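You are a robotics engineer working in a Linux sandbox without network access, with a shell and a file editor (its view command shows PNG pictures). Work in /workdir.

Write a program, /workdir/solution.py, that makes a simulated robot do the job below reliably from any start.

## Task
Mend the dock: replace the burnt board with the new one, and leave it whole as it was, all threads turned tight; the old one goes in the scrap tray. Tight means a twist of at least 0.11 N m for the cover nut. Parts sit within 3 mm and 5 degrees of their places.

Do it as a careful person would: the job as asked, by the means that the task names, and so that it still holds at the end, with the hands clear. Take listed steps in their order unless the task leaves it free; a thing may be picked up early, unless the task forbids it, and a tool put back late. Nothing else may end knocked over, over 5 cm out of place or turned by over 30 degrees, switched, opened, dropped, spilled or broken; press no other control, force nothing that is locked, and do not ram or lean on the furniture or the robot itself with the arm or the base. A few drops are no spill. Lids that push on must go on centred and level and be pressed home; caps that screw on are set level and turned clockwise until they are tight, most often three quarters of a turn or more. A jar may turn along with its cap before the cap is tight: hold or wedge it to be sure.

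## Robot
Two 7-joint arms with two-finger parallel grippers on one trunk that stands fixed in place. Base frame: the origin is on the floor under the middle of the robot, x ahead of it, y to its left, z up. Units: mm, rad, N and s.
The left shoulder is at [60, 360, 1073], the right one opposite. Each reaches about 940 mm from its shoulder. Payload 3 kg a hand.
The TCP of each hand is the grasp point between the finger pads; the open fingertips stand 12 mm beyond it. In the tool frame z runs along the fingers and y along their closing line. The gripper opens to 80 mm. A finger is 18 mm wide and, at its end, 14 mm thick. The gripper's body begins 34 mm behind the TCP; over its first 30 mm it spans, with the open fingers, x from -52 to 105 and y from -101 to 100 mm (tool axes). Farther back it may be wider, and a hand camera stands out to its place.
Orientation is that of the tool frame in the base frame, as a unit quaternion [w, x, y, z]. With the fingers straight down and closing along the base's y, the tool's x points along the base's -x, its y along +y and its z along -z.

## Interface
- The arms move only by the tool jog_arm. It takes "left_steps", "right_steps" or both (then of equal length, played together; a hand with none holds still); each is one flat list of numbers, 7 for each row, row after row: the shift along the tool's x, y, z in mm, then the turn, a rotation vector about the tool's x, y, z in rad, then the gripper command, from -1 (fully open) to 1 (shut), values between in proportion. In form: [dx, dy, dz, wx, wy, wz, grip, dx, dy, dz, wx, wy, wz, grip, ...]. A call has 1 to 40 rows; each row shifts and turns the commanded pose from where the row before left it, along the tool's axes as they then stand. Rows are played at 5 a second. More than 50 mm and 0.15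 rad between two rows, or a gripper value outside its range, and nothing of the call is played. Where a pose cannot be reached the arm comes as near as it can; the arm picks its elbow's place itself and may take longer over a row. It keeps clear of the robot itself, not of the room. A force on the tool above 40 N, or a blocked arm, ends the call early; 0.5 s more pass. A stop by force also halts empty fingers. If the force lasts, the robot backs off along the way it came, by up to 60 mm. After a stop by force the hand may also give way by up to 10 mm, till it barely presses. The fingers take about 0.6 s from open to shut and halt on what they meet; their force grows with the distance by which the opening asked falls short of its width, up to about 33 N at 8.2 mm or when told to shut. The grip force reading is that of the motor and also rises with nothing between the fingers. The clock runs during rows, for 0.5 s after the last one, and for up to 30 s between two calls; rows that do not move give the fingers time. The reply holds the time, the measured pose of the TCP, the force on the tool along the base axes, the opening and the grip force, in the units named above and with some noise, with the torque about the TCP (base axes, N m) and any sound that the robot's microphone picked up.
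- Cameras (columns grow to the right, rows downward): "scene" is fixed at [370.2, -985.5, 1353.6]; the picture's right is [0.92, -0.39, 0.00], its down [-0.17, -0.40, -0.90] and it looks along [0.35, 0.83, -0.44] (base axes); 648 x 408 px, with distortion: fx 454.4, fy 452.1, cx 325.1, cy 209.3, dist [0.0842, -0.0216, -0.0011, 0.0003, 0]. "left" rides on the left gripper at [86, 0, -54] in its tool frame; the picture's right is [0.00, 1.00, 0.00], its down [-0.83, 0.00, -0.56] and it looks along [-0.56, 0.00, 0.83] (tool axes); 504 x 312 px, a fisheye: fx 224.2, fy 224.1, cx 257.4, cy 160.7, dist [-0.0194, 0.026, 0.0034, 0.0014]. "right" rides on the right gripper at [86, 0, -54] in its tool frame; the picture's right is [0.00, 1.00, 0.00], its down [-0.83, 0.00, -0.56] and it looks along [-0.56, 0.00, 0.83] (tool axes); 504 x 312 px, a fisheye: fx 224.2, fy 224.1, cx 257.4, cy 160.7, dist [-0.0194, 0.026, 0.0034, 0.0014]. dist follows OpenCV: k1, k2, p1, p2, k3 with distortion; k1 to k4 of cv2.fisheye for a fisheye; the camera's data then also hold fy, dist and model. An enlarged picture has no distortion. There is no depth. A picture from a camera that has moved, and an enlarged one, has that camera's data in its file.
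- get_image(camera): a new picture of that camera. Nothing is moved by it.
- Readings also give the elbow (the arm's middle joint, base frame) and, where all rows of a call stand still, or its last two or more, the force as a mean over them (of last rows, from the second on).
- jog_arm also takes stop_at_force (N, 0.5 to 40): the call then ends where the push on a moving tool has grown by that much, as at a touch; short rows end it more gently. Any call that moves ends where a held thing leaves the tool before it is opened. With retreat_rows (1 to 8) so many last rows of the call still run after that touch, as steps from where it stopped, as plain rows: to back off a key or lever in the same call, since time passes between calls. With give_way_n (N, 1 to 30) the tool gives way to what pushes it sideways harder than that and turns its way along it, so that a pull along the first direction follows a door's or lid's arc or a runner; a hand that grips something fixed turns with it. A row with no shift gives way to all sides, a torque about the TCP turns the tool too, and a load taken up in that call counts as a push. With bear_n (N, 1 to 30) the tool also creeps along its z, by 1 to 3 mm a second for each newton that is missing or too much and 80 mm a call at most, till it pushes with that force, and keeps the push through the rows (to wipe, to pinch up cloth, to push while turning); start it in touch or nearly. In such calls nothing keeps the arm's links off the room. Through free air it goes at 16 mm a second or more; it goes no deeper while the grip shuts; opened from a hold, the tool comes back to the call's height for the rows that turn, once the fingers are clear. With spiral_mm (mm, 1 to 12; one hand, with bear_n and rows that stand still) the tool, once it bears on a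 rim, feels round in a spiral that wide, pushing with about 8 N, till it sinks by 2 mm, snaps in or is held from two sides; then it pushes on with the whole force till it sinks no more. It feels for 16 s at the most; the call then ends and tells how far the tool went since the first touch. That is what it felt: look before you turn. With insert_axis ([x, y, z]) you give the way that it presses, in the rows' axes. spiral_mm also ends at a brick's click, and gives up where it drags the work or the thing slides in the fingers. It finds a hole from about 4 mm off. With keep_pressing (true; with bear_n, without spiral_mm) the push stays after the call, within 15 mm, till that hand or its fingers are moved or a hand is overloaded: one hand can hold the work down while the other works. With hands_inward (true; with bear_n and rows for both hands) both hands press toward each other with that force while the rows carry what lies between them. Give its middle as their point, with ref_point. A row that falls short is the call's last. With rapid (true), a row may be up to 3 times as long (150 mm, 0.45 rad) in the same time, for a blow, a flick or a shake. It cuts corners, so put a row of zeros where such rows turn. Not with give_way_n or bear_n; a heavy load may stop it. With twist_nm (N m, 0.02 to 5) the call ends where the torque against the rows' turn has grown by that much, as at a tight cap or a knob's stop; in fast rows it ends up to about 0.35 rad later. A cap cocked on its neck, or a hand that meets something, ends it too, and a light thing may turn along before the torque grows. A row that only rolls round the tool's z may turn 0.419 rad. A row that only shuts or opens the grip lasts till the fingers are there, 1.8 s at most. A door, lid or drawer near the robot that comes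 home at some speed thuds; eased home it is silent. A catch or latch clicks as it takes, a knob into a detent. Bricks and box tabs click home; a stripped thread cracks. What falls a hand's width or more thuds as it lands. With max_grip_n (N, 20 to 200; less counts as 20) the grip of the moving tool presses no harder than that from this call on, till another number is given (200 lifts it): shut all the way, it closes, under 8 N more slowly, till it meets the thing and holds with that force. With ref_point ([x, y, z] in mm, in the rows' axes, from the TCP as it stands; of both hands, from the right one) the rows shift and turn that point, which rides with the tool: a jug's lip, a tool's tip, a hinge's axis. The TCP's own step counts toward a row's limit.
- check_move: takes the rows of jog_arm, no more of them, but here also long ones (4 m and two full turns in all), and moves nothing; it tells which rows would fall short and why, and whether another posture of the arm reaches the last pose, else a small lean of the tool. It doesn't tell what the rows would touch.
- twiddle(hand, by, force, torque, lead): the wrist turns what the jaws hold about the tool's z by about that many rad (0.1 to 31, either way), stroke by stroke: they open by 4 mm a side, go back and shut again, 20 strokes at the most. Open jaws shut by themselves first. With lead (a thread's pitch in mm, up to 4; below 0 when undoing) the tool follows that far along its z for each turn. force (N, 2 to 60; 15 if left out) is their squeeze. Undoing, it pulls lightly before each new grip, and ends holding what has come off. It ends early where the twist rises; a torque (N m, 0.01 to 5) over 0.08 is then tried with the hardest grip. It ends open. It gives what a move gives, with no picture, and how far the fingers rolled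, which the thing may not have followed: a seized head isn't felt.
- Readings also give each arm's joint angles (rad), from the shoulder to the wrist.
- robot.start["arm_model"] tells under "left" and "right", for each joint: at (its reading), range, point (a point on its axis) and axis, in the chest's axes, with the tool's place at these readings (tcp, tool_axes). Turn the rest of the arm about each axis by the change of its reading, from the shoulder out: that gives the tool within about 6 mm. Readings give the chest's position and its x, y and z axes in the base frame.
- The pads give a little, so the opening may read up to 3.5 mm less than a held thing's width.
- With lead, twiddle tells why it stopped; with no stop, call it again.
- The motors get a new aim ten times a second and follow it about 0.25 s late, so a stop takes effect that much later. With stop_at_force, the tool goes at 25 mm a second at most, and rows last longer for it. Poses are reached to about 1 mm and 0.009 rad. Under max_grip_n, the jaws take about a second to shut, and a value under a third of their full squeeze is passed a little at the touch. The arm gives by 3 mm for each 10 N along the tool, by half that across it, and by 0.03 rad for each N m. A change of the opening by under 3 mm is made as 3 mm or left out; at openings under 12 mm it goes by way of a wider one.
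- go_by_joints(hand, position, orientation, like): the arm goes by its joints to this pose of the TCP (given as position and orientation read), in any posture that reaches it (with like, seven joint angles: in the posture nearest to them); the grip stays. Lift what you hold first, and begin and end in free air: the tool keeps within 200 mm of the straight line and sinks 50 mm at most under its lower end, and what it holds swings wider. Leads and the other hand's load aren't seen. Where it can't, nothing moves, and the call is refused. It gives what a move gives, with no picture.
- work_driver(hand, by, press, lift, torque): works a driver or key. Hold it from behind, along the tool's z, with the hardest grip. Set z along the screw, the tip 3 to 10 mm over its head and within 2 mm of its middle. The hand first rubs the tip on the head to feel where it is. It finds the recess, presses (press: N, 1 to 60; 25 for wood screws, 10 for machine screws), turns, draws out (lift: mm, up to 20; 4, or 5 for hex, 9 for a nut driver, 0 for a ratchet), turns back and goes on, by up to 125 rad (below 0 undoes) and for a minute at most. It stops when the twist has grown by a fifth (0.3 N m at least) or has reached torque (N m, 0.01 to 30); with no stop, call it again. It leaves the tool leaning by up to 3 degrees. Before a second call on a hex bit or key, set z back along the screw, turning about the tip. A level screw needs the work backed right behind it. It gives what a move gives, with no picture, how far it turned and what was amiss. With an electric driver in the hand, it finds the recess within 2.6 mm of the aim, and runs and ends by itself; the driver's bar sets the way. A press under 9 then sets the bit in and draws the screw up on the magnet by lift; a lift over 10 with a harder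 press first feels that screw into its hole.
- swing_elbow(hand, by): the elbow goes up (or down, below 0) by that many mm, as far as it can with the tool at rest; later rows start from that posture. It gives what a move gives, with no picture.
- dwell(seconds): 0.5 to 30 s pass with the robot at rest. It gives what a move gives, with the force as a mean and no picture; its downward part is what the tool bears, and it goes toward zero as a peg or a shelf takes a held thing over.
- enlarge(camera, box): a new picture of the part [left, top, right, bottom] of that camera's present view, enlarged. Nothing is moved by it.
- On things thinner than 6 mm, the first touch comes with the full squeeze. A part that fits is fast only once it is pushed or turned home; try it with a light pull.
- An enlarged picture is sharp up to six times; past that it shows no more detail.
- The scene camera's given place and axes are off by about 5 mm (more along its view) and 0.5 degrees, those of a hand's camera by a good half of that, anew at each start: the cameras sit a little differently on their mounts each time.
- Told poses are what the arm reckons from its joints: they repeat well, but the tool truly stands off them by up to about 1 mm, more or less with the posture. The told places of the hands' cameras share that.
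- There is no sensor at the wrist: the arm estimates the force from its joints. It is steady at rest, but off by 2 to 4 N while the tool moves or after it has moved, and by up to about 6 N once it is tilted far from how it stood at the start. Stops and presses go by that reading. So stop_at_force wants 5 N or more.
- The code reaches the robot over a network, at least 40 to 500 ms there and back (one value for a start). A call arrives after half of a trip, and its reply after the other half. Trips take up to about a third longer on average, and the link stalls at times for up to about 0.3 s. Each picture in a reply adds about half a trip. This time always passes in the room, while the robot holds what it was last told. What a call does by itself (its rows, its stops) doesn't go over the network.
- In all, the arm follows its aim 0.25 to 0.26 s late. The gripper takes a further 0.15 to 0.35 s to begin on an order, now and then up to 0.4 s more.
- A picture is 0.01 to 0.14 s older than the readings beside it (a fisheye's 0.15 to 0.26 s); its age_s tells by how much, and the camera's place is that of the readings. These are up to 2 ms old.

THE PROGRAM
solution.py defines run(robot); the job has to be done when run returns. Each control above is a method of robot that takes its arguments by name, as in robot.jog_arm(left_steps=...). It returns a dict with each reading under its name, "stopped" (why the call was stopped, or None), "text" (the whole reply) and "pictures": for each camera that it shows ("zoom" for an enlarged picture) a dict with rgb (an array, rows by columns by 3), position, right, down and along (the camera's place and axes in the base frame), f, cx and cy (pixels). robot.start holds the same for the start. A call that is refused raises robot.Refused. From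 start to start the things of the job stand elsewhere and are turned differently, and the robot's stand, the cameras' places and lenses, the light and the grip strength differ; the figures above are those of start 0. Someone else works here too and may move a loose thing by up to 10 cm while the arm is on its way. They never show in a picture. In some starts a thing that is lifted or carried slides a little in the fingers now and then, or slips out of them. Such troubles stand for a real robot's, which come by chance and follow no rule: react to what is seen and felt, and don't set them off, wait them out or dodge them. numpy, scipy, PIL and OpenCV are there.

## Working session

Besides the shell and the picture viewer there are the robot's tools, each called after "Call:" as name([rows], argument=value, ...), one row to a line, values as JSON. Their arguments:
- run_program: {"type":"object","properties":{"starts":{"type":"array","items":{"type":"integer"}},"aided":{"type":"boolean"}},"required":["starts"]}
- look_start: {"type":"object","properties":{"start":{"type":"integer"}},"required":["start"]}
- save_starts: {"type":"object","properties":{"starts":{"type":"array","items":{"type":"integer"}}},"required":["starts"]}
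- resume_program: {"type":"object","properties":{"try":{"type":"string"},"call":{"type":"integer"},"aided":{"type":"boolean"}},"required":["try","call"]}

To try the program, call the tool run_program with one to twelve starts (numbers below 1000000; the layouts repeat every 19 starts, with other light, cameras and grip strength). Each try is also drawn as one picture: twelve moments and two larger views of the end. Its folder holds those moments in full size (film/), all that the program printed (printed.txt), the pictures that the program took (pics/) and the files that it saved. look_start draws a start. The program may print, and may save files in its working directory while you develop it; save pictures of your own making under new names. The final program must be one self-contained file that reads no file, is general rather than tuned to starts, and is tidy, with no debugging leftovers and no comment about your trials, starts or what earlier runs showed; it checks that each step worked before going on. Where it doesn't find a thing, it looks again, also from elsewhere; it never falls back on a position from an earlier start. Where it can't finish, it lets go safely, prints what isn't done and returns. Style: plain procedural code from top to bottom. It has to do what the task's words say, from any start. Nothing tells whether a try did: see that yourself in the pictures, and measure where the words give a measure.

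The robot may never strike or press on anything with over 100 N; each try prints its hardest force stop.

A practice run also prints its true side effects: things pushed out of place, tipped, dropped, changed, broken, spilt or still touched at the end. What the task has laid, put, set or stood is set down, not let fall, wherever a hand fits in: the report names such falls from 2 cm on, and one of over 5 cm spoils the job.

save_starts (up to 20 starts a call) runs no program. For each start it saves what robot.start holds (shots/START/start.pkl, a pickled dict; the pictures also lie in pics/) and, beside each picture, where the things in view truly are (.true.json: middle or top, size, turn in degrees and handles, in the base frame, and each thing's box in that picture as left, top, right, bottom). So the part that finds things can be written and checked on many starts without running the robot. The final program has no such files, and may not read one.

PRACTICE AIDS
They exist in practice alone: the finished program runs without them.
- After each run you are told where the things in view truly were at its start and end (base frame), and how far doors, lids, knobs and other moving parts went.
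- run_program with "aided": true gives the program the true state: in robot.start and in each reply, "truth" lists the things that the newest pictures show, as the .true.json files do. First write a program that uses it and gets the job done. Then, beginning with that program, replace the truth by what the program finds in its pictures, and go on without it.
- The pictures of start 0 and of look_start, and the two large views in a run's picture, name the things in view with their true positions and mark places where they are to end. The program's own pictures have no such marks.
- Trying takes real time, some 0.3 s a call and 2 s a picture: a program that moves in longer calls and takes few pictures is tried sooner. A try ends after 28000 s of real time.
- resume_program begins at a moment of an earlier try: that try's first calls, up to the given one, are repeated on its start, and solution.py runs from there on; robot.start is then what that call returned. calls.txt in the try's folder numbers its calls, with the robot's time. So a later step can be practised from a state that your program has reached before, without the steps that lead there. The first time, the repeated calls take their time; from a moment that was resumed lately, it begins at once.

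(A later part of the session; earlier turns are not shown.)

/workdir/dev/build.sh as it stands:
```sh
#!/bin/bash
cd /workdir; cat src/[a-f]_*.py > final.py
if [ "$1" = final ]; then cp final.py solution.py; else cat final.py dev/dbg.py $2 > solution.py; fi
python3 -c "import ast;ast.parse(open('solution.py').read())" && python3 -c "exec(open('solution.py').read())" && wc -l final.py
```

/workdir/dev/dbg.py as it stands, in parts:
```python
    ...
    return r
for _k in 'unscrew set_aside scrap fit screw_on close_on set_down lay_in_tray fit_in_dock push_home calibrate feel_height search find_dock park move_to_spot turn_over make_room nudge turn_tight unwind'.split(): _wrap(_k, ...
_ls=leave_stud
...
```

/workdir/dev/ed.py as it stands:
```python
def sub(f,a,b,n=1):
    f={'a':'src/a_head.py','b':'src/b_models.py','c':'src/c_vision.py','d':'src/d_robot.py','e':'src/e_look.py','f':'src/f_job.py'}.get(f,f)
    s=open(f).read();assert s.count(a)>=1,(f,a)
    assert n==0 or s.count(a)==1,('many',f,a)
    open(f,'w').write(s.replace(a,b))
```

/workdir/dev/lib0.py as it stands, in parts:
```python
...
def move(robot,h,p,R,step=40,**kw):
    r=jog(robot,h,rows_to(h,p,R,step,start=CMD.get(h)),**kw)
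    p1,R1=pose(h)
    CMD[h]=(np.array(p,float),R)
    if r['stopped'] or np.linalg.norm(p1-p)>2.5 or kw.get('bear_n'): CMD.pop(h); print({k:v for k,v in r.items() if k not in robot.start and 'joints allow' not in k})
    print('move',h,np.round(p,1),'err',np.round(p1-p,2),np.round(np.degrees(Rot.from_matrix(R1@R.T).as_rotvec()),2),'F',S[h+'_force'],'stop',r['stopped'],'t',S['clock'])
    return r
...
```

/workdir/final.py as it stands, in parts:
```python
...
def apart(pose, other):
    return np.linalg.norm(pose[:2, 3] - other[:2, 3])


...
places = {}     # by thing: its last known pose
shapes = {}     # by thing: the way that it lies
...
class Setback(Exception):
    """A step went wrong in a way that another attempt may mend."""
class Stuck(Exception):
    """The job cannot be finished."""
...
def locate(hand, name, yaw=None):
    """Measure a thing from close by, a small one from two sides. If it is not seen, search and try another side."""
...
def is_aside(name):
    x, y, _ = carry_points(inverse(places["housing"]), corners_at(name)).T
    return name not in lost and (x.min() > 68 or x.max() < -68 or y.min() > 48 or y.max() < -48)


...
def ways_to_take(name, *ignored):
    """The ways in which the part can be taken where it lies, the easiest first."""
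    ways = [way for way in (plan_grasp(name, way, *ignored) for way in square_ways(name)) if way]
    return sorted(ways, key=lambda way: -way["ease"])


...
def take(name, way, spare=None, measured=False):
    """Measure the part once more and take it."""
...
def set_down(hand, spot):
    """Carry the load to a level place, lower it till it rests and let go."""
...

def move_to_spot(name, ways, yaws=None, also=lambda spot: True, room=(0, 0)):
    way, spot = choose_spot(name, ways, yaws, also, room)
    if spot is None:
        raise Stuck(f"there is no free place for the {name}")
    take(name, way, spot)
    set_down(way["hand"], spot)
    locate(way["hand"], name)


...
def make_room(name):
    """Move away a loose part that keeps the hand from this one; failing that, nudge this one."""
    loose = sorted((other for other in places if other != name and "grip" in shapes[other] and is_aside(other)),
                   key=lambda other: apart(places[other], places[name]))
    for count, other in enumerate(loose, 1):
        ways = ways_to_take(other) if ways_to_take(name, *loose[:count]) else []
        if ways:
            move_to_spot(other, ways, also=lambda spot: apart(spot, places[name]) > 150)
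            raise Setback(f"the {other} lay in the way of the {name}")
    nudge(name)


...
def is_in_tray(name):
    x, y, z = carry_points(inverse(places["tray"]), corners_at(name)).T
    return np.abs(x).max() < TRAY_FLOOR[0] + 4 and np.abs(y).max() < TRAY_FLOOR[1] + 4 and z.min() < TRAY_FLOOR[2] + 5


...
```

```bash
cd /workdir && grep -v -E "^\s*[0-9.]+ +(fit v|stop: touch|lower|align|hold)" runs/048_start15/log.txt | awk '$1+0>690 || $1+0==0' | cut -c1-175 | tail -95; tail -12 runs/048_start15/log.txt | cut -c1-170
```

```text
1221.0  identify v87 burnt board [779.24 -32.06 868.1 ] .. .. -> (0.77, burnt board, [779.1 -32.0 868.2 y-87.2 t0.6])
1221.0  > close_on burnt board {right turn180 op31 odd0.0 tilt0} [695.6 -104.3 858.3 y-180.0 t0.0] False c283 q3=0.19
1236.7  > lay_in_tray burnt board {right turn180 op31 odd0.0 tilt0} c290 q3=0.19
Setback: forced failure with the burnt board.
Setback: forced failure with the burnt board.
Setback: forced failure with the burnt board.
1254.3 > search right burnt board [ 752.84 -226.75  862.38] c297 q3=-0.41
1261.0  identify v90 burnt board [ 736.84 -242.75  855.27] [855.27 870.27 894.27] -> (0.75, burnt board, [753.6 -226.8 862.9 y81.6 t0.1])
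1261.0  identify v91 burnt board [ 892.84 -150.75  894.27] [855.27 870.27 894.27] -> (0.64, burnt board#1, [923.8 -143.7 876.0 y179.1 t14.6])
1274.6  identify v92+93 burnt board [ 753.56 -226.78  862.85] [850.27 858.27 866.27 874.27 885.27 897.27] -> (0.76, burnt board, [753.4 -227.0 862.0 y81.5 t0.6])
1282.0 > scrap burnt board c308 q3=0.14
1282.0 scrap -> True
1282.0 > fit new board c308 q3=0.14
1284.8  > move_to_spot new board 2 ways c310 q3=0.14
1294.6   choose_spot new board 2 ways None  (0, 0) -> ({left turn180 op31 odd0.0 tilt0}, [701.5 69.6 858.4 y-180.0 t0.0])
1294.6   > park right c314 q3=-0.05
1312.1   > close_on new board {left turn180 op31 odd0.0 tilt0} [701.5 69.6 858.4 y-180.0 t0.0] False c318 q3=0.66
1327.1   > set_down left [701.5 69.6 858.4 y-180.0 t0.0] c325 q3=0.62
1347.7  > park left c333 q3=0.91
1373.7  > close_on new board {right turn180 op31 odd0.0 tilt0} [702.0 69.8 858.4 y-179.8 t0.0] True c340 q3=-0.29
1386.2   close_range_bias right new board -> [0.3 -0.0 0.1 y0.0 t0.5]
1390.7  > fit_in_dock right new board c348 q3=-0.28
1403.4   > push_home right new board [779.2 -32.3 868.5 y-87.2 t0.0] c355 q3=-0.02
1424.2  SEATED new board True [ 0.12  0.04 -0.06  0.06  0.49  0.55]
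1424.2 fit -> True
1424.2 > fit shield c367 q3=-0.06
1424.2  > turn_over shield c367 q3=-0.06
1424.2   > park right c367 q3=-0.06
1436.1   > move_to_spot shield 1 ways ..  (100.00, 20.00) c369 q3=1.35
1448.1    choose_spot shield 1 ways ..  (100.00, 20.00) -> ({left turn0 op79 odd0.0 tilt7}, [665.4 309.6 850.3 y90.0 t0.0])
1448.1    > unwind left c374 q3=1.98
1448.1     > park left c374 q3=1.98
1464.8    identify v110 shield [601.14  28.64 870.99] .. None -> (0.69, shield#1, [599.3 16.7 872.4 y-0.5 t4.8])
1464.8    > close_on shield {left turn0 op79 odd0.0 tilt7} [665.4 309.6 850.3 y90.0 t0.0] False c379 q3=0.66
Setback: the fingers did not close on the shield.
1485.6 > search left shield [601.89  28.9  870.27] c387 q3=0.62
1490.3  identify v112 shield [779.41 -32.42 858.26] [855.26 870.26 894.26] -> (0.88, shield#3, [754.4 -51.6 908.1 y10.1 t6.2])
1490.3  identify v113 shield [583.89  16.9  894.26] [855.26 870.26 894.26] -> (0.76, shield#1, [623.5 21.9 851.7 y-0.3 t0.5])
1490.3  identify v114 shield [619.89  20.9  855.26] [855.26 870.26 894.26] -> (0.75, shield#1, [623.8 21.9 851.4 y-0.4 t0.5])
1490.3  identify v115 shield [559.89  24.9  870.26] [855.26 870.26 894.26] -> (0.69, shield#1, [588.8 17.6 891.1 y-0.6 t6.6])
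1490.3  identify v116 shield [529.89   6.9  870.26] [855.26 870.26 894.26] -> (0.62, shield#3, [564.3 25.4 872.4 y0.5 t19.8])
1526.3  identify v117+118 shield [754.35 -51.64 908.15] [850.26 858.26 866.26 874.26 885.26 897.26] -> (0.49, shield#1, [796.9 -76.2 866.7 y92.3 t0.7])
1544.3  identify v119+120 shield [623.53  21.85 851.71] [850.26 858.26 866.26 874.26 885.26 897.26] -> (0.65, shield#1, [625.1 22.2 848.9 y-180.0 t1.4])
1544.3 > park left c403 q3=0.61
1569.2 > fit shield c407 q3=-0.05
1569.2  > turn_over shield c407 q3=-0.05
1569.2   > park right c407 q3=-0.05
1581.1   > move_to_spot shield 1 ways ..  (100.00, 20.00) c409 q3=0.80
1591.5    choose_spot shield 1 ways ..  (100.00, 20.00) -> ({left turn0 op79 odd0.0 tilt0}, [665.2 309.7 850.6 y90.0 t0.0])
1596.8    identify v124 shield [625.13  22.17 848.95] .. None -> (0.77, shield#1, [623.5 21.7 850.6 y179.9 t0.4])
1596.8    > close_on shield {left turn0 op79 odd0.0 tilt0} [665.2 309.7 850.6 y90.0 t0.0] False c415 q3=0.65
1615.6    > set_down left [665.2 309.7 850.6 y90.0 t0.0] c422 q3=0.61
1640.0   > close_on shield {left turnNone op79 oddNone tilt33} [667.4 311.2 850.8 y89.8 t0.0] c430 q3=0.82
1676.3  SEATED shield False [-348.57  -94.86  -12.58    0.      0.    177.03]
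1676.3 fit -> False
1676.3 > search left shield [667.39 311.19 850.83] c442 q3=-0.07
1681.8  identify v127 shield [779.18 -32.32 858.61] [855.61 870.61 894.61] -> (0.52, shield#3, [769.3 -23.9 853.6 y170.3 t11.0])
1681.8  identify v128 shield [661.39 301.19 855.61] [855.61 870.61 894.61] -> (0.96, shield#2, [672.1 301.5 846.7 y89.6 t1.8])
1681.8  identify v129 shield [685.39 311.19 855.61] [855.61 870.61 894.61] -> (0.96, shield#2, [671.9 302.1 847.0 y89.6 t1.7])
1681.8  identify v130 shield [617.39 303.19 894.61] [855.61 870.61 894.61] -> (0.92, shield#2, [671.2 301.7 847.6 y89.5 t1.4])
1681.8  identify v131 shield [539.39 213.19 894.61] [855.61 870.61 894.61] -> (0.41, shield#3, [549.5 185.3 864.3 y0.1 t1.1])
1715.5  identify v132+133 shield [671.9  302.08 847.03] [850.61 858.61 866.61 874.61 885.61 897.61] -> (0.91, shield#2, [668.4 300.9 849.6 y89.6 t1.4])
1715.5 > park left c454 q3=0.21
1739.4 > fit shield c458 q3=-0.04
1739.4  > turn_over shield c458 q3=-0.04
1739.4   > park right c458 q3=-0.04
1751.7   > move_to_spot shield 1 ways ..  (100.00, 20.00) c460 q3=0.76
1761.8    choose_spot shield 1 ways ..  (100.00, 20.00) -> ({left turn180 op79 odd0.0 tilt0}, [665.4 243.4 850.5 y90.0 t0.0])
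1767.0    > close_on shield {left turn180 op79 odd0.0 tilt0} [665.4 243.4 850.5 y90.0 t0.0] False c466 q3=0.82
1781.0    > set_down left [665.4 243.4 850.5 y90.0 t0.0] c473 q3=0.77
1796.1   > close_on shield {left turnNone op79 oddNone tilt33} [666.1 244.1 850.6 y90.3 t0.0] c481 q3=0.83
1832.0  SEATED shield False [-281.9   -99.53  -12.74    0.      0.    177.5 ]
1832.0 fit -> False
1832.0 > search left shield [666.12 244.11 850.58] c493 q3=-0.18
1837.6  identify v140 shield [779.39 -32.56 858.52] [855.52 870.52 894.52] -> (0.52, shield#3, [769.3 -29.7 854.4 y175.5 t6.4])
1837.6  identify v141 shield [662.12 220.11 855.52] [855.52 870.52 894.52] -> (0.95, shield, [665.7 219.9 851.5 y-0.1 t0.3])
1837.6 > park left c498 q3=-0.06
1859.0 > fit shield c502 q3=-0.03
1861.8  > move_to_spot shield 11 ways c504 q3=-0.03
1873.1   choose_spot shield 11 ways None  (0, 0) -> ({left turn0 op58 odd0.0 tilt0}, [701.4 81.6 858.5 y2.8 t0.0])
1873.1   > park right c509 q3=-0.22
1891.2   > close_on shield {left turn0 op58 odd0.0 tilt0} [701.4 81.6 858.5 y2.8 t0.0] False c513 q3=0.14
1906.9   > set_down left [701.4 81.6 858.5 y2.8 t0.0] c520 q3=0.14
1926.3  > park left c528 q3=-0.36
1948.2  > close_on shield {right turn180 op58 odd0.0 tilt0} [702.2 81.2 858.5 y3.6 t0.0] True c534 q3=0.03
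1959.5   close_range_bias right shield -> [0.3 0.2 -0.0 y0.0 t0.5]
1964.7  > fit_in_dock right shield c542 q3=0.04
1977.8   > push_home right shield [779.1 -32.4 863.3 y-87.2 t0.0] c549 q3=-0.21
1998.9  SEATED shield True [ 0.55 -0.03 -0.05 -0.04  0.33  0.2 ]
1998.9 fit -> True
1998.9 > fit cover c561 q3=-0.20
2001.8  > move_to_spot cover 2 ways c563 q3=-0.20
2013.0   choose_spot cover 2 ways None  (0, 0) -> ({left turn180 op70 odd0.0 tilt0}, None)
Stopped: there is no free place for the cover. Not done: put back the cover; tighten the left nut; tighten the right nut; check the scrap tray.
2013.0 > park right c568 q3=-0.41
1985.3    align 4 [-0.56  0.41  0.39]
1988.4    lower right [779.0 -33.0 887.7 y92.8 t0.2] -> -0.01
1996.1    fit v154 housing 779.3 -32.5 858.3 y-87.2 t0.2 s0.95
1998.9    fit v155 shield 779.3 -33.0 863.0 y-87.0 t0.3 s0.87
1998.9  SEATED shield True [ 0.55 -0.03 -0.05 -0.04  0.33  0.2 ]
1998.9 fit -> True
1998.9 > fit cover c561 q3=-0.20
2001.8    fit v156 housing 779.3 -32.6 858.4 y-87.2 t0.2 s0.94
2001.8  > move_to_spot cover 2 ways c563 q3=-0.20
2013.0   choose_spot cover 2 ways None  (0, 0) -> ({left turn180 op70 odd0.0 tilt0}, None)
Stopped: there is no free place for the cover. Not done: put back the cover; tighten the left nut; tighten the right nut; check the scrap tray.
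2013.0 > park right c568 q3=-0.41
```

View /workdir/runs/048_start15/film.png

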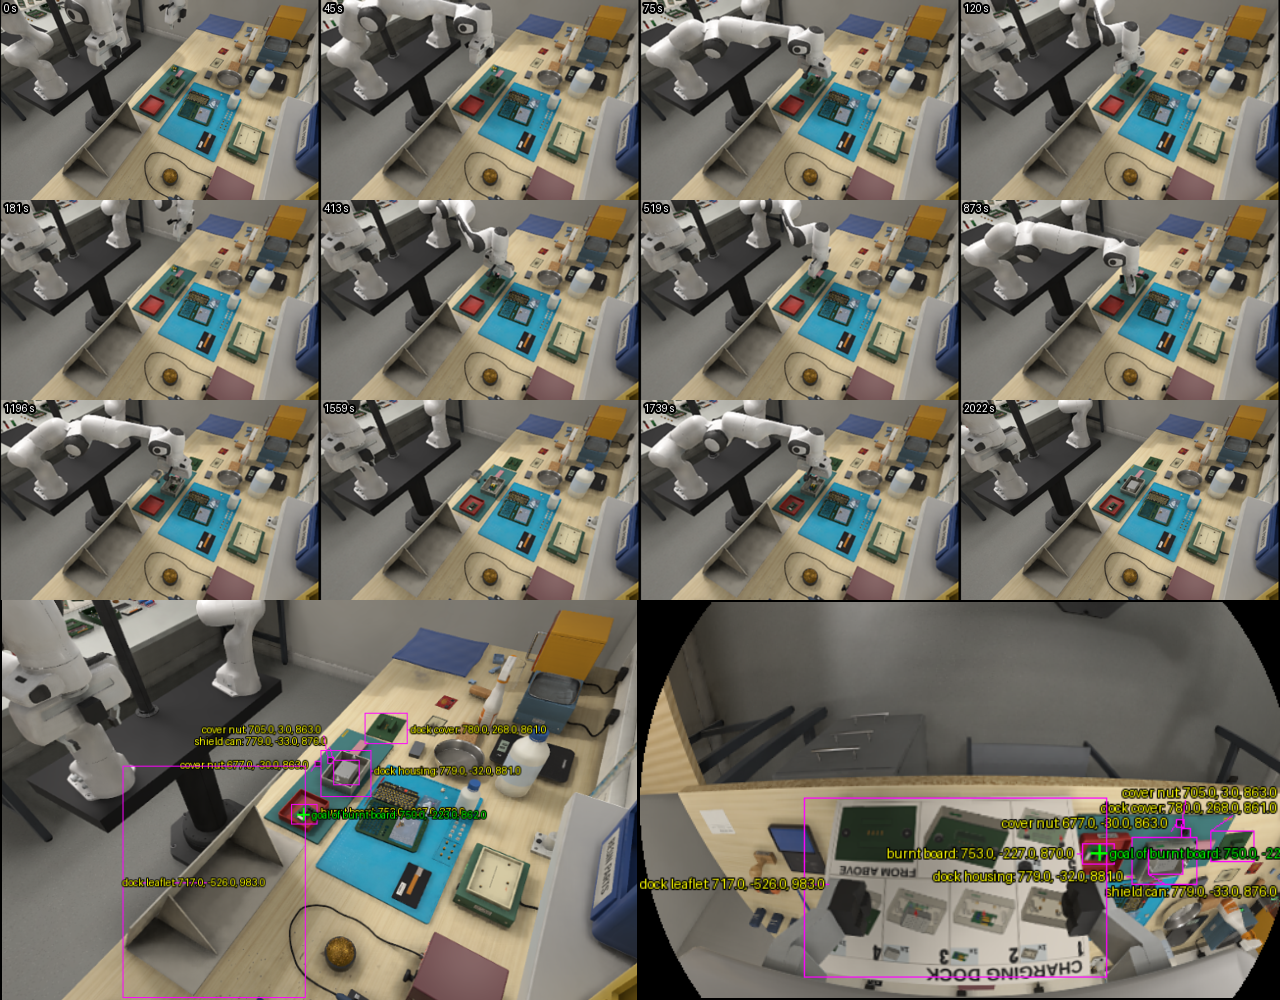

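```bash
cd /workdir && for r in 048_start15 047_start148 047_start60606 047_start871203; do echo == $r; grep -E "choose_spot|> close_on cover|Setback: the" runs/$r/log.txt | sed -e 's/ways .* -> /-> /' | cut -c1-130; done
```

```text
== 048_start15
 181.5  choose_spot left nut 1 ways -> ({left turn0.0 op30 odd0.0 tilt0}, [688.6 -33.9 857.9 y-0.0 t0.0])
 485.9  choose_spot left nut 1 ways -> ({left turn0.0 op30 odd0.0 tilt0}, [688.0 -31.4 857.8 y-0.0 t0.0])
 705.0  choose_spot right nut 1 ways -> ({right turn0.0 op30 odd0.0 tilt0}, [687.8 28.5 858.0 y-0.0 t0.0])
 946.9   choose_spot cover 3 -> ({left turn0 op70 odd2.5 tilt7}, [779.4 267.7 850.0 y-87.1 t0.0])
 964.7   > close_on cover {left turn0 op70 odd3.5 tilt10} [779.4 267.7 850.0 y-87.1 t0.0] False c188 q3=0.36
1027.3   choose_spot shield 5 -> ({right turn180 op58 odd0.0 tilt0}, [677.1 -110.4 858.4 y-87.2 t0.0])
1125.5   choose_spot shield 6 -> ({right turn0 op79 odd0.0 tilt15}, [623.3 21.6 850.5 y-0.0 t0.0])
1215.5  choose_spot burnt board 1 ways -> ({right turn180 op31 odd0.0 tilt0}, [695.6 -104.3 858.3 y-180.0 t0.0])
1294.6   choose_spot new board 2 -> ({left turn180 op31 odd0.0 tilt0}, [701.5 69.6 858.4 y-180.0 t0.0])
1448.1    choose_spot shield 1 -> ({left turn0 op79 odd0.0 tilt7}, [665.4 309.6 850.3 y90.0 t0.0])
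Setback: the fingers did not close on the shield.
1591.5    choose_spot shield 1 -> ({left turn0 op79 odd0.0 tilt0}, [665.2 309.7 850.6 y90.0 t0.0])
1761.8    choose_spot shield 1 -> ({left turn180 op79 odd0.0 tilt0}, [665.4 243.4 850.5 y90.0 t0.0])
1873.1   choose_spot shield 11 -> ({left turn0 op58 odd0.0 tilt0}, [701.4 81.6 858.5 y2.8 t0.0])
2013.0   choose_spot cover 2 -> ({left turn180 op70 odd0.0 tilt0}, None)
== 047_start148
 108.2  choose_spot left nut 1 ways -> ({left turn0.0 op30 odd0.0 tilt0}, [688.2 -33.0 858.4 y-0.0 t0.0])
 375.0  choose_spot right nut 1 ways -> ({right turn0.0 op30 odd0.0 tilt0}, [688.1 27.0 858.3 y-0.0 t0.0])
 604.0   choose_spot cover 1 -> ({right turn180 op70 odd0.0 tilt0}, [646.3 -116.7 858.3 y-91.1 t0.0])
 608.8   > close_on cover {right turn180 op70 odd0.0 tilt0} [646.3 -116.7 858.3 y-91.1 t0.0] False c116 q3=0.26
 651.5   choose_spot shield 4 -> ({right turn180 op58 odd0.0 tilt0}, [628.3 50.8 850.7 y-1.1 t0.0])
 711.7  choose_spot burnt board 1 ways -> ({right turn180 op31 odd0.0 tilt0}, [622.4 116.9 851.0 y-180.0 t0.0])
 767.6   choose_spot new board 2 -> ({left turn180 op31 odd0.0 tilt0}, [706.4 74.8 858.9 y-180.0 t0.0])
 943.6  choose_spot cover 1 ways -> ({right turn180 op70 odd0.0 tilt8}, None)
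 952.2  > close_on cover {right turn180 op70 odd0.0 tilt8} [647.1 -117.2 856.5 y-90.6 t0.0] True c287 q3=0.15
== 047_start60606
 106.0  choose_spot left nut 1 ways -> ({left turn0.0 op30 odd0.0 tilt0}, [688.6 -33.3 858.4 y-0.0 t0.0])
 375.6  choose_spot right nut 1 ways -> ({right turn0.0 op30 odd0.0 tilt0}, [688.1 26.8 858.5 y-0.0 t0.0])
 603.6   choose_spot cover 2 -> ({left turn0 op70 odd2.5 tilt7}, [776.9 268.2 850.3 y-91.0 t0.0])
 619.6   > close_on cover {left turn0 op70 odd2.5 tilt7} [776.9 268.2 850.3 y-91.0 t0.0] False c119 q3=0.34
 676.9   choose_spot shield 3 -> ({right turn180 op58 odd0.0 tilt0}, [675.2 -86.2 859.3 y-91.0 t0.0])
 729.0  choose_spot burnt board 1 ways -> ({right turn180 op31 odd0.0 tilt0}, [621.1 46.0 851.2 y-180.0 t0.0])
 784.2   choose_spot new board 2 -> ({left turn180 op31 odd0.0 tilt0}, [699.2 69.9 858.9 y-180.0 t0.0])
 963.7   choose_spot cover 2 -> ({left turn0 op70 odd0.0 tilt0}, [645.3 -116.3 859.2 y-91.0 t0.0])
 981.4   > close_on cover {left turn0 op70 odd0.0 tilt0} [645.3 -116.3 859.2 y-91.0 t0.0] False c296 q3=0.92
1036.3  choose_spot cover 1 ways -> ({right turn180 op70 odd0.0 tilt8}, None)
1045.0  > close_on cover {right turn180 op70 odd0.0 tilt8} [645.0 -115.7 856.7 y-90.9 t0.0] True c322 q3=-0.14
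== 047_start871203
 109.3  choose_spot left nut 1 ways -> ({left turn0.0 op30 odd0.0 tilt0}, [687.7 -33.5 858.2 y-0.0 t0.0])
 379.7  choose_spot right nut 1 ways -> ({right turn0.0 op30 odd0.0 tilt0}, [687.3 26.4 858.3 y-0.0 t0.0])
 608.4   choose_spot cover 2 -> ({left turn0 op70 odd2.5 tilt7}, [776.7 266.5 850.3 y-92.3 t0.0])
 624.8   > close_on cover {left turn0 op70 odd2.5 tilt7} [776.7 266.5 850.3 y-92.3 t0.0] False c119 q3=0.35
 682.7   choose_spot shield 3 -> ({right turn180 op58 odd0.0 tilt0}, [674.8 -111.6 859.1 y-92.3 t0.0])
 738.6  choose_spot burnt board 1 ways -> ({right turn180 op31 odd0.0 tilt0}, [692.8 68.3 858.8 y-90.0 t0.0])
 796.0   choose_spot new board 2 -> ({left turn180 op31 odd0.0 tilt0}, [698.6 68.1 858.9 y-180.0 t0.0])
 974.4   choose_spot cover 2 -> ({left turn0 op70 odd0.0 tilt0}, [644.8 -118.0 858.7 y-92.2 t0.0])
 992.4   > close_on cover {left turn0 op70 odd0.0 tilt0} [644.8 -118.0 858.7 y-92.2 t0.0] False c290 q3=0.90
1050.2  choose_spot cover 1 ways -> ({right turn180 op70 odd0.0 tilt7}, None)
1059.2  > close_on cover {right turn180 op70 odd0.0 tilt7} [644.5 -118.8 856.3 y-92.2 t0.0] True c317 q3=-0.14
```

```bash
cd /workdir && cp -r src dev/src_v9_run047 && python3 - <<'E'
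exec(open('dev/ed.py').read())
sub('f','''def move_to_spot(name, ways, yaws=None, also=lambda spot: True, room=(0, 0)):
    way, spot = choose_spot(name, ways, yaws, also, room)
    if spot is None:
        raise Stuck(f"there is no free place for the {name}")
    take(name, way, spot)
    set_down(way["hand"], spot)
    locate(way["hand"], name)
''','''def move(name, way, spot):
    take(name, way, spot)
    set_down(way["hand"], spot)
    locate(way["hand"], name)


def loose_parts(but, around):
    """The other parts that lie beside the dock, the nearest to a pose first."""
    return sorted((name for name in places if name != but and "grip" in shapes[name] and is_aside(name)),
                  key=lambda name: apart(places[name], around))


def clear_ground(name):
    """Move another part from near the dock to farther off, to gain a place for this one."""
    dock = places["housing"]
    for other in loose_parts(name, dock):
        ways = ways_to_take(other) if apart(places[other], dock) < 200 and not is_in_tray(other) else []
        way, spot = choose_spot(other, ways, also=lambda spot: apart(spot, dock) > 240) if ways else (None, None)
        if spot is not None:
            move(other, way, spot)
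            raise Setback(f"the {other} had to make way for the {name}")
    raise Stuck(f"there is no free place for the {name}")


def move_to_spot(name, ways, yaws=None, also=lambda spot: True, room=(0, 0)):
    way, spot = choose_spot(name, ways, yaws, also, room)
    if spot is None:
        clear_ground(name)
    move(name, way, spot)
''')
sub('f','''    loose = sorted((other for other in places if other != name and "grip" in shapes[other] and is_aside(other)),
                   key=lambda other: apart(places[other], places[name]))
''','''    loose = loose_parts(name, places[name])
''')
sub('dev/dbg.py','make_room nudge','make_room clear_ground nudge')
E
cat > dev/inj2.py <<'E'


# ---- development: put the nuts on the only place for the cover
_cs=choose_spot;_done=set()
def choose_spot(name,ways,*a,**k):
    way,spot=_cs(name,ways,*a,**k)
    if name.endswith('nut') and name not in _done:
        _done.add(name)
        d=places['housing'][:3,3]
        far=d[0]>770
        spot=spot.copy()
        spot[:3,3]=d+([[-105,-20,0],[-100,-95,0]] if far else [[-75,60,0],[-75,-70,0]])[name=='right nut']
    return way,spot
E
dev/build.sh dbg dev/inj2.py; awk 'length>120' final.py
```

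```text
1943 final.py
```

Call:
run_program(starts=[15,34,148,60606], aided=true)

```text
start 15: the program ran to its end; ended at 1708 s after 422 calls; force stops 0; side effects: none; picture: runs/049_start15/film.png
truly, at the start (base frame, mm): dock housing middle [778.0, -34.0, 881.0], turned -92.0 degrees; new board middle [702.0, 139.0, 866.0], turned 100.0 degrees; dock cover middle [778.0, -34.0, 904.0], turned -92.0 degrees; cover nut middle [779.0, 22.0, 902.0], turned -92.0 degrees; cover nut middle [776.0, -90.0, 902.0], turned -92.0 degrees; scrap tray top [750.0, -223.0, 862.0], turned -91.0 degrees; foam pad middle [755.0, 105.0, 862.0], turned -91.0 degrees; scrap tray middle [750.0, -223.0, 870.0], turned -91.0 degrees; dock leaflet middle [717.0, -526.0, 983.0], turned -89.0 degrees; repair mat middle [752.0, -55.0, 854.0], turned -91.0 degrees; printed spacer block middle [920.0, 200.0, 857.0], turned -85.0 degrees; needle file middle [881.0, -41.0, 855.0], turned -90.0 degrees; cover glass middle [920.0, 360.0, 851.0], turned -94.0 degrees
truly, at the end (base frame, mm): dock housing middle [776.0, -32.0, 881.0], turned -92.0 degrees; new board middle [776.0, -32.0, 876.0], turned -92.0 degrees; dock cover middle [776.0, -32.0, 904.0], turned -91.0 degrees; cover nut middle [778.0, 24.0, 902.0], turned -48.0 degrees; cover nut middle [775.0, -88.0, 902.0], turned 47.0 degrees; burnt board middle [753.0, -226.0, 870.0], turned 82.0 degrees; scrap tray top [750.0, -223.0, 862.0], turned -91.0 degrees; dock leaflet middle [717.0, -526.0, 983.0], turned -89.0 degrees
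truly, parts that move: tilde key switch slides from 0 (shut) to 0 (open) mm: -0 at the start, -0 to -0 on the way, -0 at the end; quote key switch slides from 0 (shut) to 0 (open) mm: -0 at the start, -0 to -0 on the way, -0 at the end; escape key switch slides from 0 (shut) to 0 (open) mm: -0 at the start, -0 to -0 on the way, -0 at the end; tab key switch slides from 0 (shut) to 0 (open) mm: -0 at the start, -0 to -0 on the way, -0 at the end; function key switch slides from 0 (shut) to 0 (open) mm: -0 at the start, -0 to -0 on the way, -0 at the end; shift key switch slides from 0 (shut) to 0 (open) mm: -0 at the start, -0 to -0 on the way, -0 at the end; one key switch slides from 0 (shut) to 0 (open) mm: -0 at the start, -0 to -0 on the way, -0 at the end; menu key switch slides from 0 (shut) to 0 (open) mm: -0 at the start, -0 to -0 on the way, -0 at the end
The dock is mended.
real 1676

start 34: the program ran to its end; ended at 1641 s after 443 calls; force stops 0; side effects: none; picture: runs/049_start34/film.png
truly, at the start (base frame, mm): dock housing middle [778.0, -33.0, 881.0], turned -92.0 degrees; new board middle [702.0, 139.0, 866.0], turned 100.0 degrees; dock cover middle [778.0, -33.0, 904.0], turned -92.0 degrees; cover nut middle [779.0, 23.0, 902.0], turned -92.0 degrees; cover nut middle [776.0, -89.0, 902.0], turned -92.0 degrees; scrap tray top [750.0, -223.0, 862.0], turned -91.0 degrees; foam pad middle [755.0, 105.0, 862.0], turned -91.0 degrees; scrap tray middle [750.0, -223.0, 870.0], turned -91.0 degrees; dock leaflet middle [717.0, -525.0, 983.0], turned -89.0 degrees; repair mat middle [752.0, -55.0, 854.0], turned -91.0 degrees; printed spacer block middle [920.0, 200.0, 857.0], turned -85.0 degrees
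truly, at the end (base frame, mm): dock housing middle [777.0, -33.0, 881.0], turned -91.0 degrees; shield can middle [777.0, -33.0, 876.0], turned -91.0 degrees; dock cover middle [776.0, -33.0, 904.0], turned -91.0 degrees; cover nut middle [778.0, 23.0, 902.0], turned -55.0 degrees; cover nut middle [775.0, -89.0, 902.0], turned 39.0 degrees; burnt board middle [753.0, -227.0, 870.0], turned 81.0 degrees; scrap tray top [750.0, -223.0, 862.0], turned -91.0 degrees; dock leaflet middle [717.0, -525.0, 983.0], turned -89.0 degrees
truly, parts that move: tilde key switch slides from 0 (shut) to 0 (open) mm: -0 at the start, -0 to -0 on the way, -0 at the end; quote key switch slides from 0 (shut) to 0 (open) mm: -0 at the start, -0 to -0 on the way, -0 at the end; escape key switch slides from 0 (shut) to 0 (open) mm: -0 at the start, -0 to -0 on the way, -0 at the end; tab key switch slides from 0 (shut) to 0 (open) mm: -0 at the start, -0 to -0 on the way, -0 at the end; function key switch slides from 0 (shut) to 0 (open) mm: -0 at the start, -0 to -0 on the way, -0 at the end; shift key switch slides from 0 (shut) to 0 (open) mm: -0 at the start, -0 to -0 on the way, -0 at the end; one key switch slides from 0 (shut) to 0 (open) mm: -0 at the start, -0 to -0 on the way, -0 at the end; a key switch slides from 0 (shut) to 0 (open) mm: -0 at the start, -0 to -0 on the way, -0 at the end
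Setback: the cover lies otherwise than planned for.
The dock is mended.
real 1675

start 148: the program ran to its end; ended at 1619 s after 449 calls; force stops 0; side effects: none; picture: runs/049_start148/film.png
truly, at the start (base frame, mm): dock housing middle [778.0, -33.0, 881.0], turned -92.0 degrees; new board middle [702.0, 139.0, 866.0], turned 100.0 degrees; dock cover middle [778.0, -33.0, 904.0], turned -92.0 degrees; cover nut middle [779.0, 23.0, 902.0], turned -92.0 degrees; cover nut middle [776.0, -89.0, 902.0], turned -92.0 degrees; scrap tray top [750.0, -223.0, 862.0], turned -91.0 degrees; foam pad middle [755.0, 105.0, 862.0], turned -91.0 degrees; dock leaflet middle [717.0, -525.0, 983.0], turned -89.0 degrees; scrap tray middle [750.0, -223.0, 870.0], turned -91.0 degrees; repair mat middle [752.0, -55.0, 854.0], turned -91.0 degrees; printed spacer block middle [920.0, 200.0, 857.0], turned -85.0 degrees; needle file middle [881.0, -41.0, 855.0], turned -90.0 degrees; cover glass middle [920.0, 360.0, 851.0], turned -94.0 degrees; blanking cap middle [963.0, 2.0, 860.0], turned -88.0 degrees; keyboard circuit board middle [946.0, -27.0, 857.0], turned -88.0 degrees
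truly, at the end (base frame, mm): dock housing middle [776.0, -31.0, 881.0], turned -90.0 degrees; new board middle [775.0, -31.0, 876.0], turned -90.0 degrees; dock cover middle [776.0, -31.0, 904.0], turned -90.0 degrees; cover nut middle [776.0, 25.0, 902.0], turned -63.0 degrees; cover nut middle [775.0, -87.0, 902.0], turned 40.0 degrees; burnt board middle [753.0, -225.0, 870.0], turned 82.0 degrees; scrap tray top [750.0, -223.0, 862.0], turned -91.0 degrees; dock leaflet middle [717.0, -525.0, 983.0], turned -89.0 degrees
truly, parts that move: tilde key switch slides from 0 (shut) to 0 (open) mm: -0 at the start, -0 to -0 on the way, -0 at the end; escape key switch slides from 0 (shut) to 0 (open) mm: -0 at the start, -0 to -0 on the way, -0 at the end; quote key switch slides from 0 (shut) to 0 (open) mm: -0 at the start, -0 to -0 on the way, -0 at the end; tab key switch slides from 0 (shut) to 0 (open) mm: -0 at the start, -0 to -0 on the way, -0 at the end; function key switch slides from 0 (shut) to 0 (open) mm: -0 at the start, -0 to -0 on the way, -0 at the end; shift key switch slides from 0 (shut) to 0 (open) mm: -0 at the start, -0 to -0 on the way, -0 at the end; one key switch slides from 0 (shut) to 0 (open) mm: -0 at the start, -0 to -0 on the way, -0 at the end; menu key switch slides from 0 (shut) to 0 (open) mm: -0 at the start, -0 to -0 on the way, -0 at the end
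The dock is mended.
real 1678

start 60606: the program ran to its end; ended at 1693 s after 480 calls; force stops 0; side effects: none; picture: runs/049_start60606/film.png
truly, at the start (base frame, mm): dock housing middle [778.0, -33.0, 881.0], turned -92.0 degrees; new board middle [702.0, 139.0, 866.0], turned 100.0 degrees; dock cover middle [778.0, -33.0, 904.0], turned -92.0 degrees; cover nut middle [779.0, 23.0, 902.0], turned -92.0 degrees; cover nut middle [776.0, -89.0, 902.0], turned -92.0 degrees; scrap tray top [750.0, -223.0, 862.0], turned -91.0 degrees; foam pad middle [755.0, 105.0, 862.0], turned -91.0 degrees; scrap tray middle [750.0, -223.0, 870.0], turned -91.0 degrees; repair mat middle [752.0, -55.0, 854.0], turned -91.0 degrees; dock leaflet middle [717.0, -525.0, 983.0], turned -89.0 degrees
truly, at the end (base frame, mm): dock housing middle [778.0, -32.0, 881.0], turned -91.0 degrees; new board middle [777.0, -32.0, 876.0], turned -91.0 degrees; dock cover middle [777.0, -32.0, 904.0], turned -91.0 degrees; cover nut middle [778.0, 24.0, 902.0], turned -59.0 degrees; cover nut middle [777.0, -88.0, 902.0], turned 21.0 degrees; burnt board middle [753.0, -225.0, 870.0], turned 81.0 degrees; scrap tray top [750.0, -222.0, 862.0], turned -91.0 degrees; dock leaflet middle [717.0, -525.0, 983.0], turned -89.0 degrees
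truly, parts that move: tilde key switch slides from 0 (shut) to 0 (open) mm: -0 at the start, -0 to -0 on the way, -0 at the end; quote key switch slides from 0 (shut) to 0 (open) mm: -0 at the start, -0 to -0 on the way, -0 at the end; escape key switch slides from 0 (shut) to 0 (open) mm: -0 at the start, -0 to -0 on the way, -0 at the end; tab key switch slides from 0 (shut) to 0 (open) mm: -0 at the start, -0 to -0 on the way, -0 at the end; function key switch slides from 0 (shut) to 0 (open) mm: -0 at the start, -0 to -0 on the way, -0 at the end; shift key switch slides from 0 (shut) to 0 (open) mm: -0 at the start, -0 to -0 on the way, -0 at the end; one key switch slides from 0 (shut) to 0 (open) mm: -0 at the start, -0 to -0 on the way, -0 at the end; menu key switch slides from 0 (shut) to 0 (open) mm: -0 at the start, -0 to -0 on the way, -0 at the end
Setback: the right nut lies otherwise than planned for.
The dock is mended.
real 1706
```

```bash
cd /workdir; cat dev/build.sh; cat dev/inj2.py; ls runs | tail -8; wc -l final.py; grep -n "def " src/f_job.py
```

```text
#!/bin/bash
cd /workdir; cat src/[a-f]_*.py > final.py
if [ "$1" = final ]; then cp final.py solution.py; else cat final.py dev/dbg.py $2 > solution.py; fi
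python3 -c "import ast;ast.parse(open('solution.py').read())" && python3 -c "exec(open('solution.py').read())" && wc -l final.py


# ---- development: put the nuts on the only place for the cover
_cs=choose_spot;_done=set()
def choose_spot(name,ways,*a,**k):
    way,spot=_cs(name,ways,*a,**k)
    if name.endswith('nut') and name not in _done:
        _done.add(name)
        d=places['housing'][:3,3]
        far=d[0]>770
        spot=spot.copy()
        spot[:3,3]=d+([[-105,-20,0],[-100,-95,0]] if far else [[-75,60,0],[-75,-70,0]])[name=='right nut']
    return way,spot
047_start871203
048_start15
048_start24
048_start95
049_start148
049_start15
049_start34
049_start60606
1943 final.py
16:def square_ways(name):
24:def plan_grasp(name, way, *ignored):
47:def ways_to_take(name, *ignored):
53:def serves_at(way, place, points, spare=0.0):
57:def footprint(way):
63:def first_spot(ground, name, way, yaws, also=lambda spot: True, room=(0, 0)):
74:def choose_spot(name, ways, yaws=None, also=lambda spot: True, room=(0, 0)):
95:def all_yaws(name, way):
104:def close_on(name, way, spare, measured=False):
136:def take(name, way, spare=None, measured=False):
146:def set_down(hand, spot):
158:def put_back(hand):
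173:def move(name, way, spot):
179:def loose_parts(but, around):
185:def clear_ground(name):
197:def move_to_spot(name, ways, yaws=None, also=lambda spot: True, room=(0, 0)):
204:def plan_nudge(hand, name):
234:def nudge(name):
250:def make_room(name):
261:def way_to(name, wanted):
277:def turn_over(name):
283:    def has_room(place, spare=6.0):
306:def spot_in_tray(name, way):
322:def lay_in_tray(name, way):
335:def push_home(hand, name, seat):
354:def fit_in_dock(hand, name):
376:def grip_nut_on_stud(hand, name):
385:def twiddle(hand, by, **options):
391:def leave_stud(hand):
406:def is_on_stud(name):
410:def is_in_tray(name):
415:def lies_free(name):
422:def set_aside(name):
430:def unscrew(name):
457:def scrap(name):
473:def check_scrap(name):
480:def way_to_seat(name):
489:def fit(name):
508:def put_nut_on_stud(name):
530:def turn_tight(hand, name):
544:def screw_on(name):
571:def attempts(step, name):
587:def prepare(robot):
603:def survey():
615:def run(robot):
```

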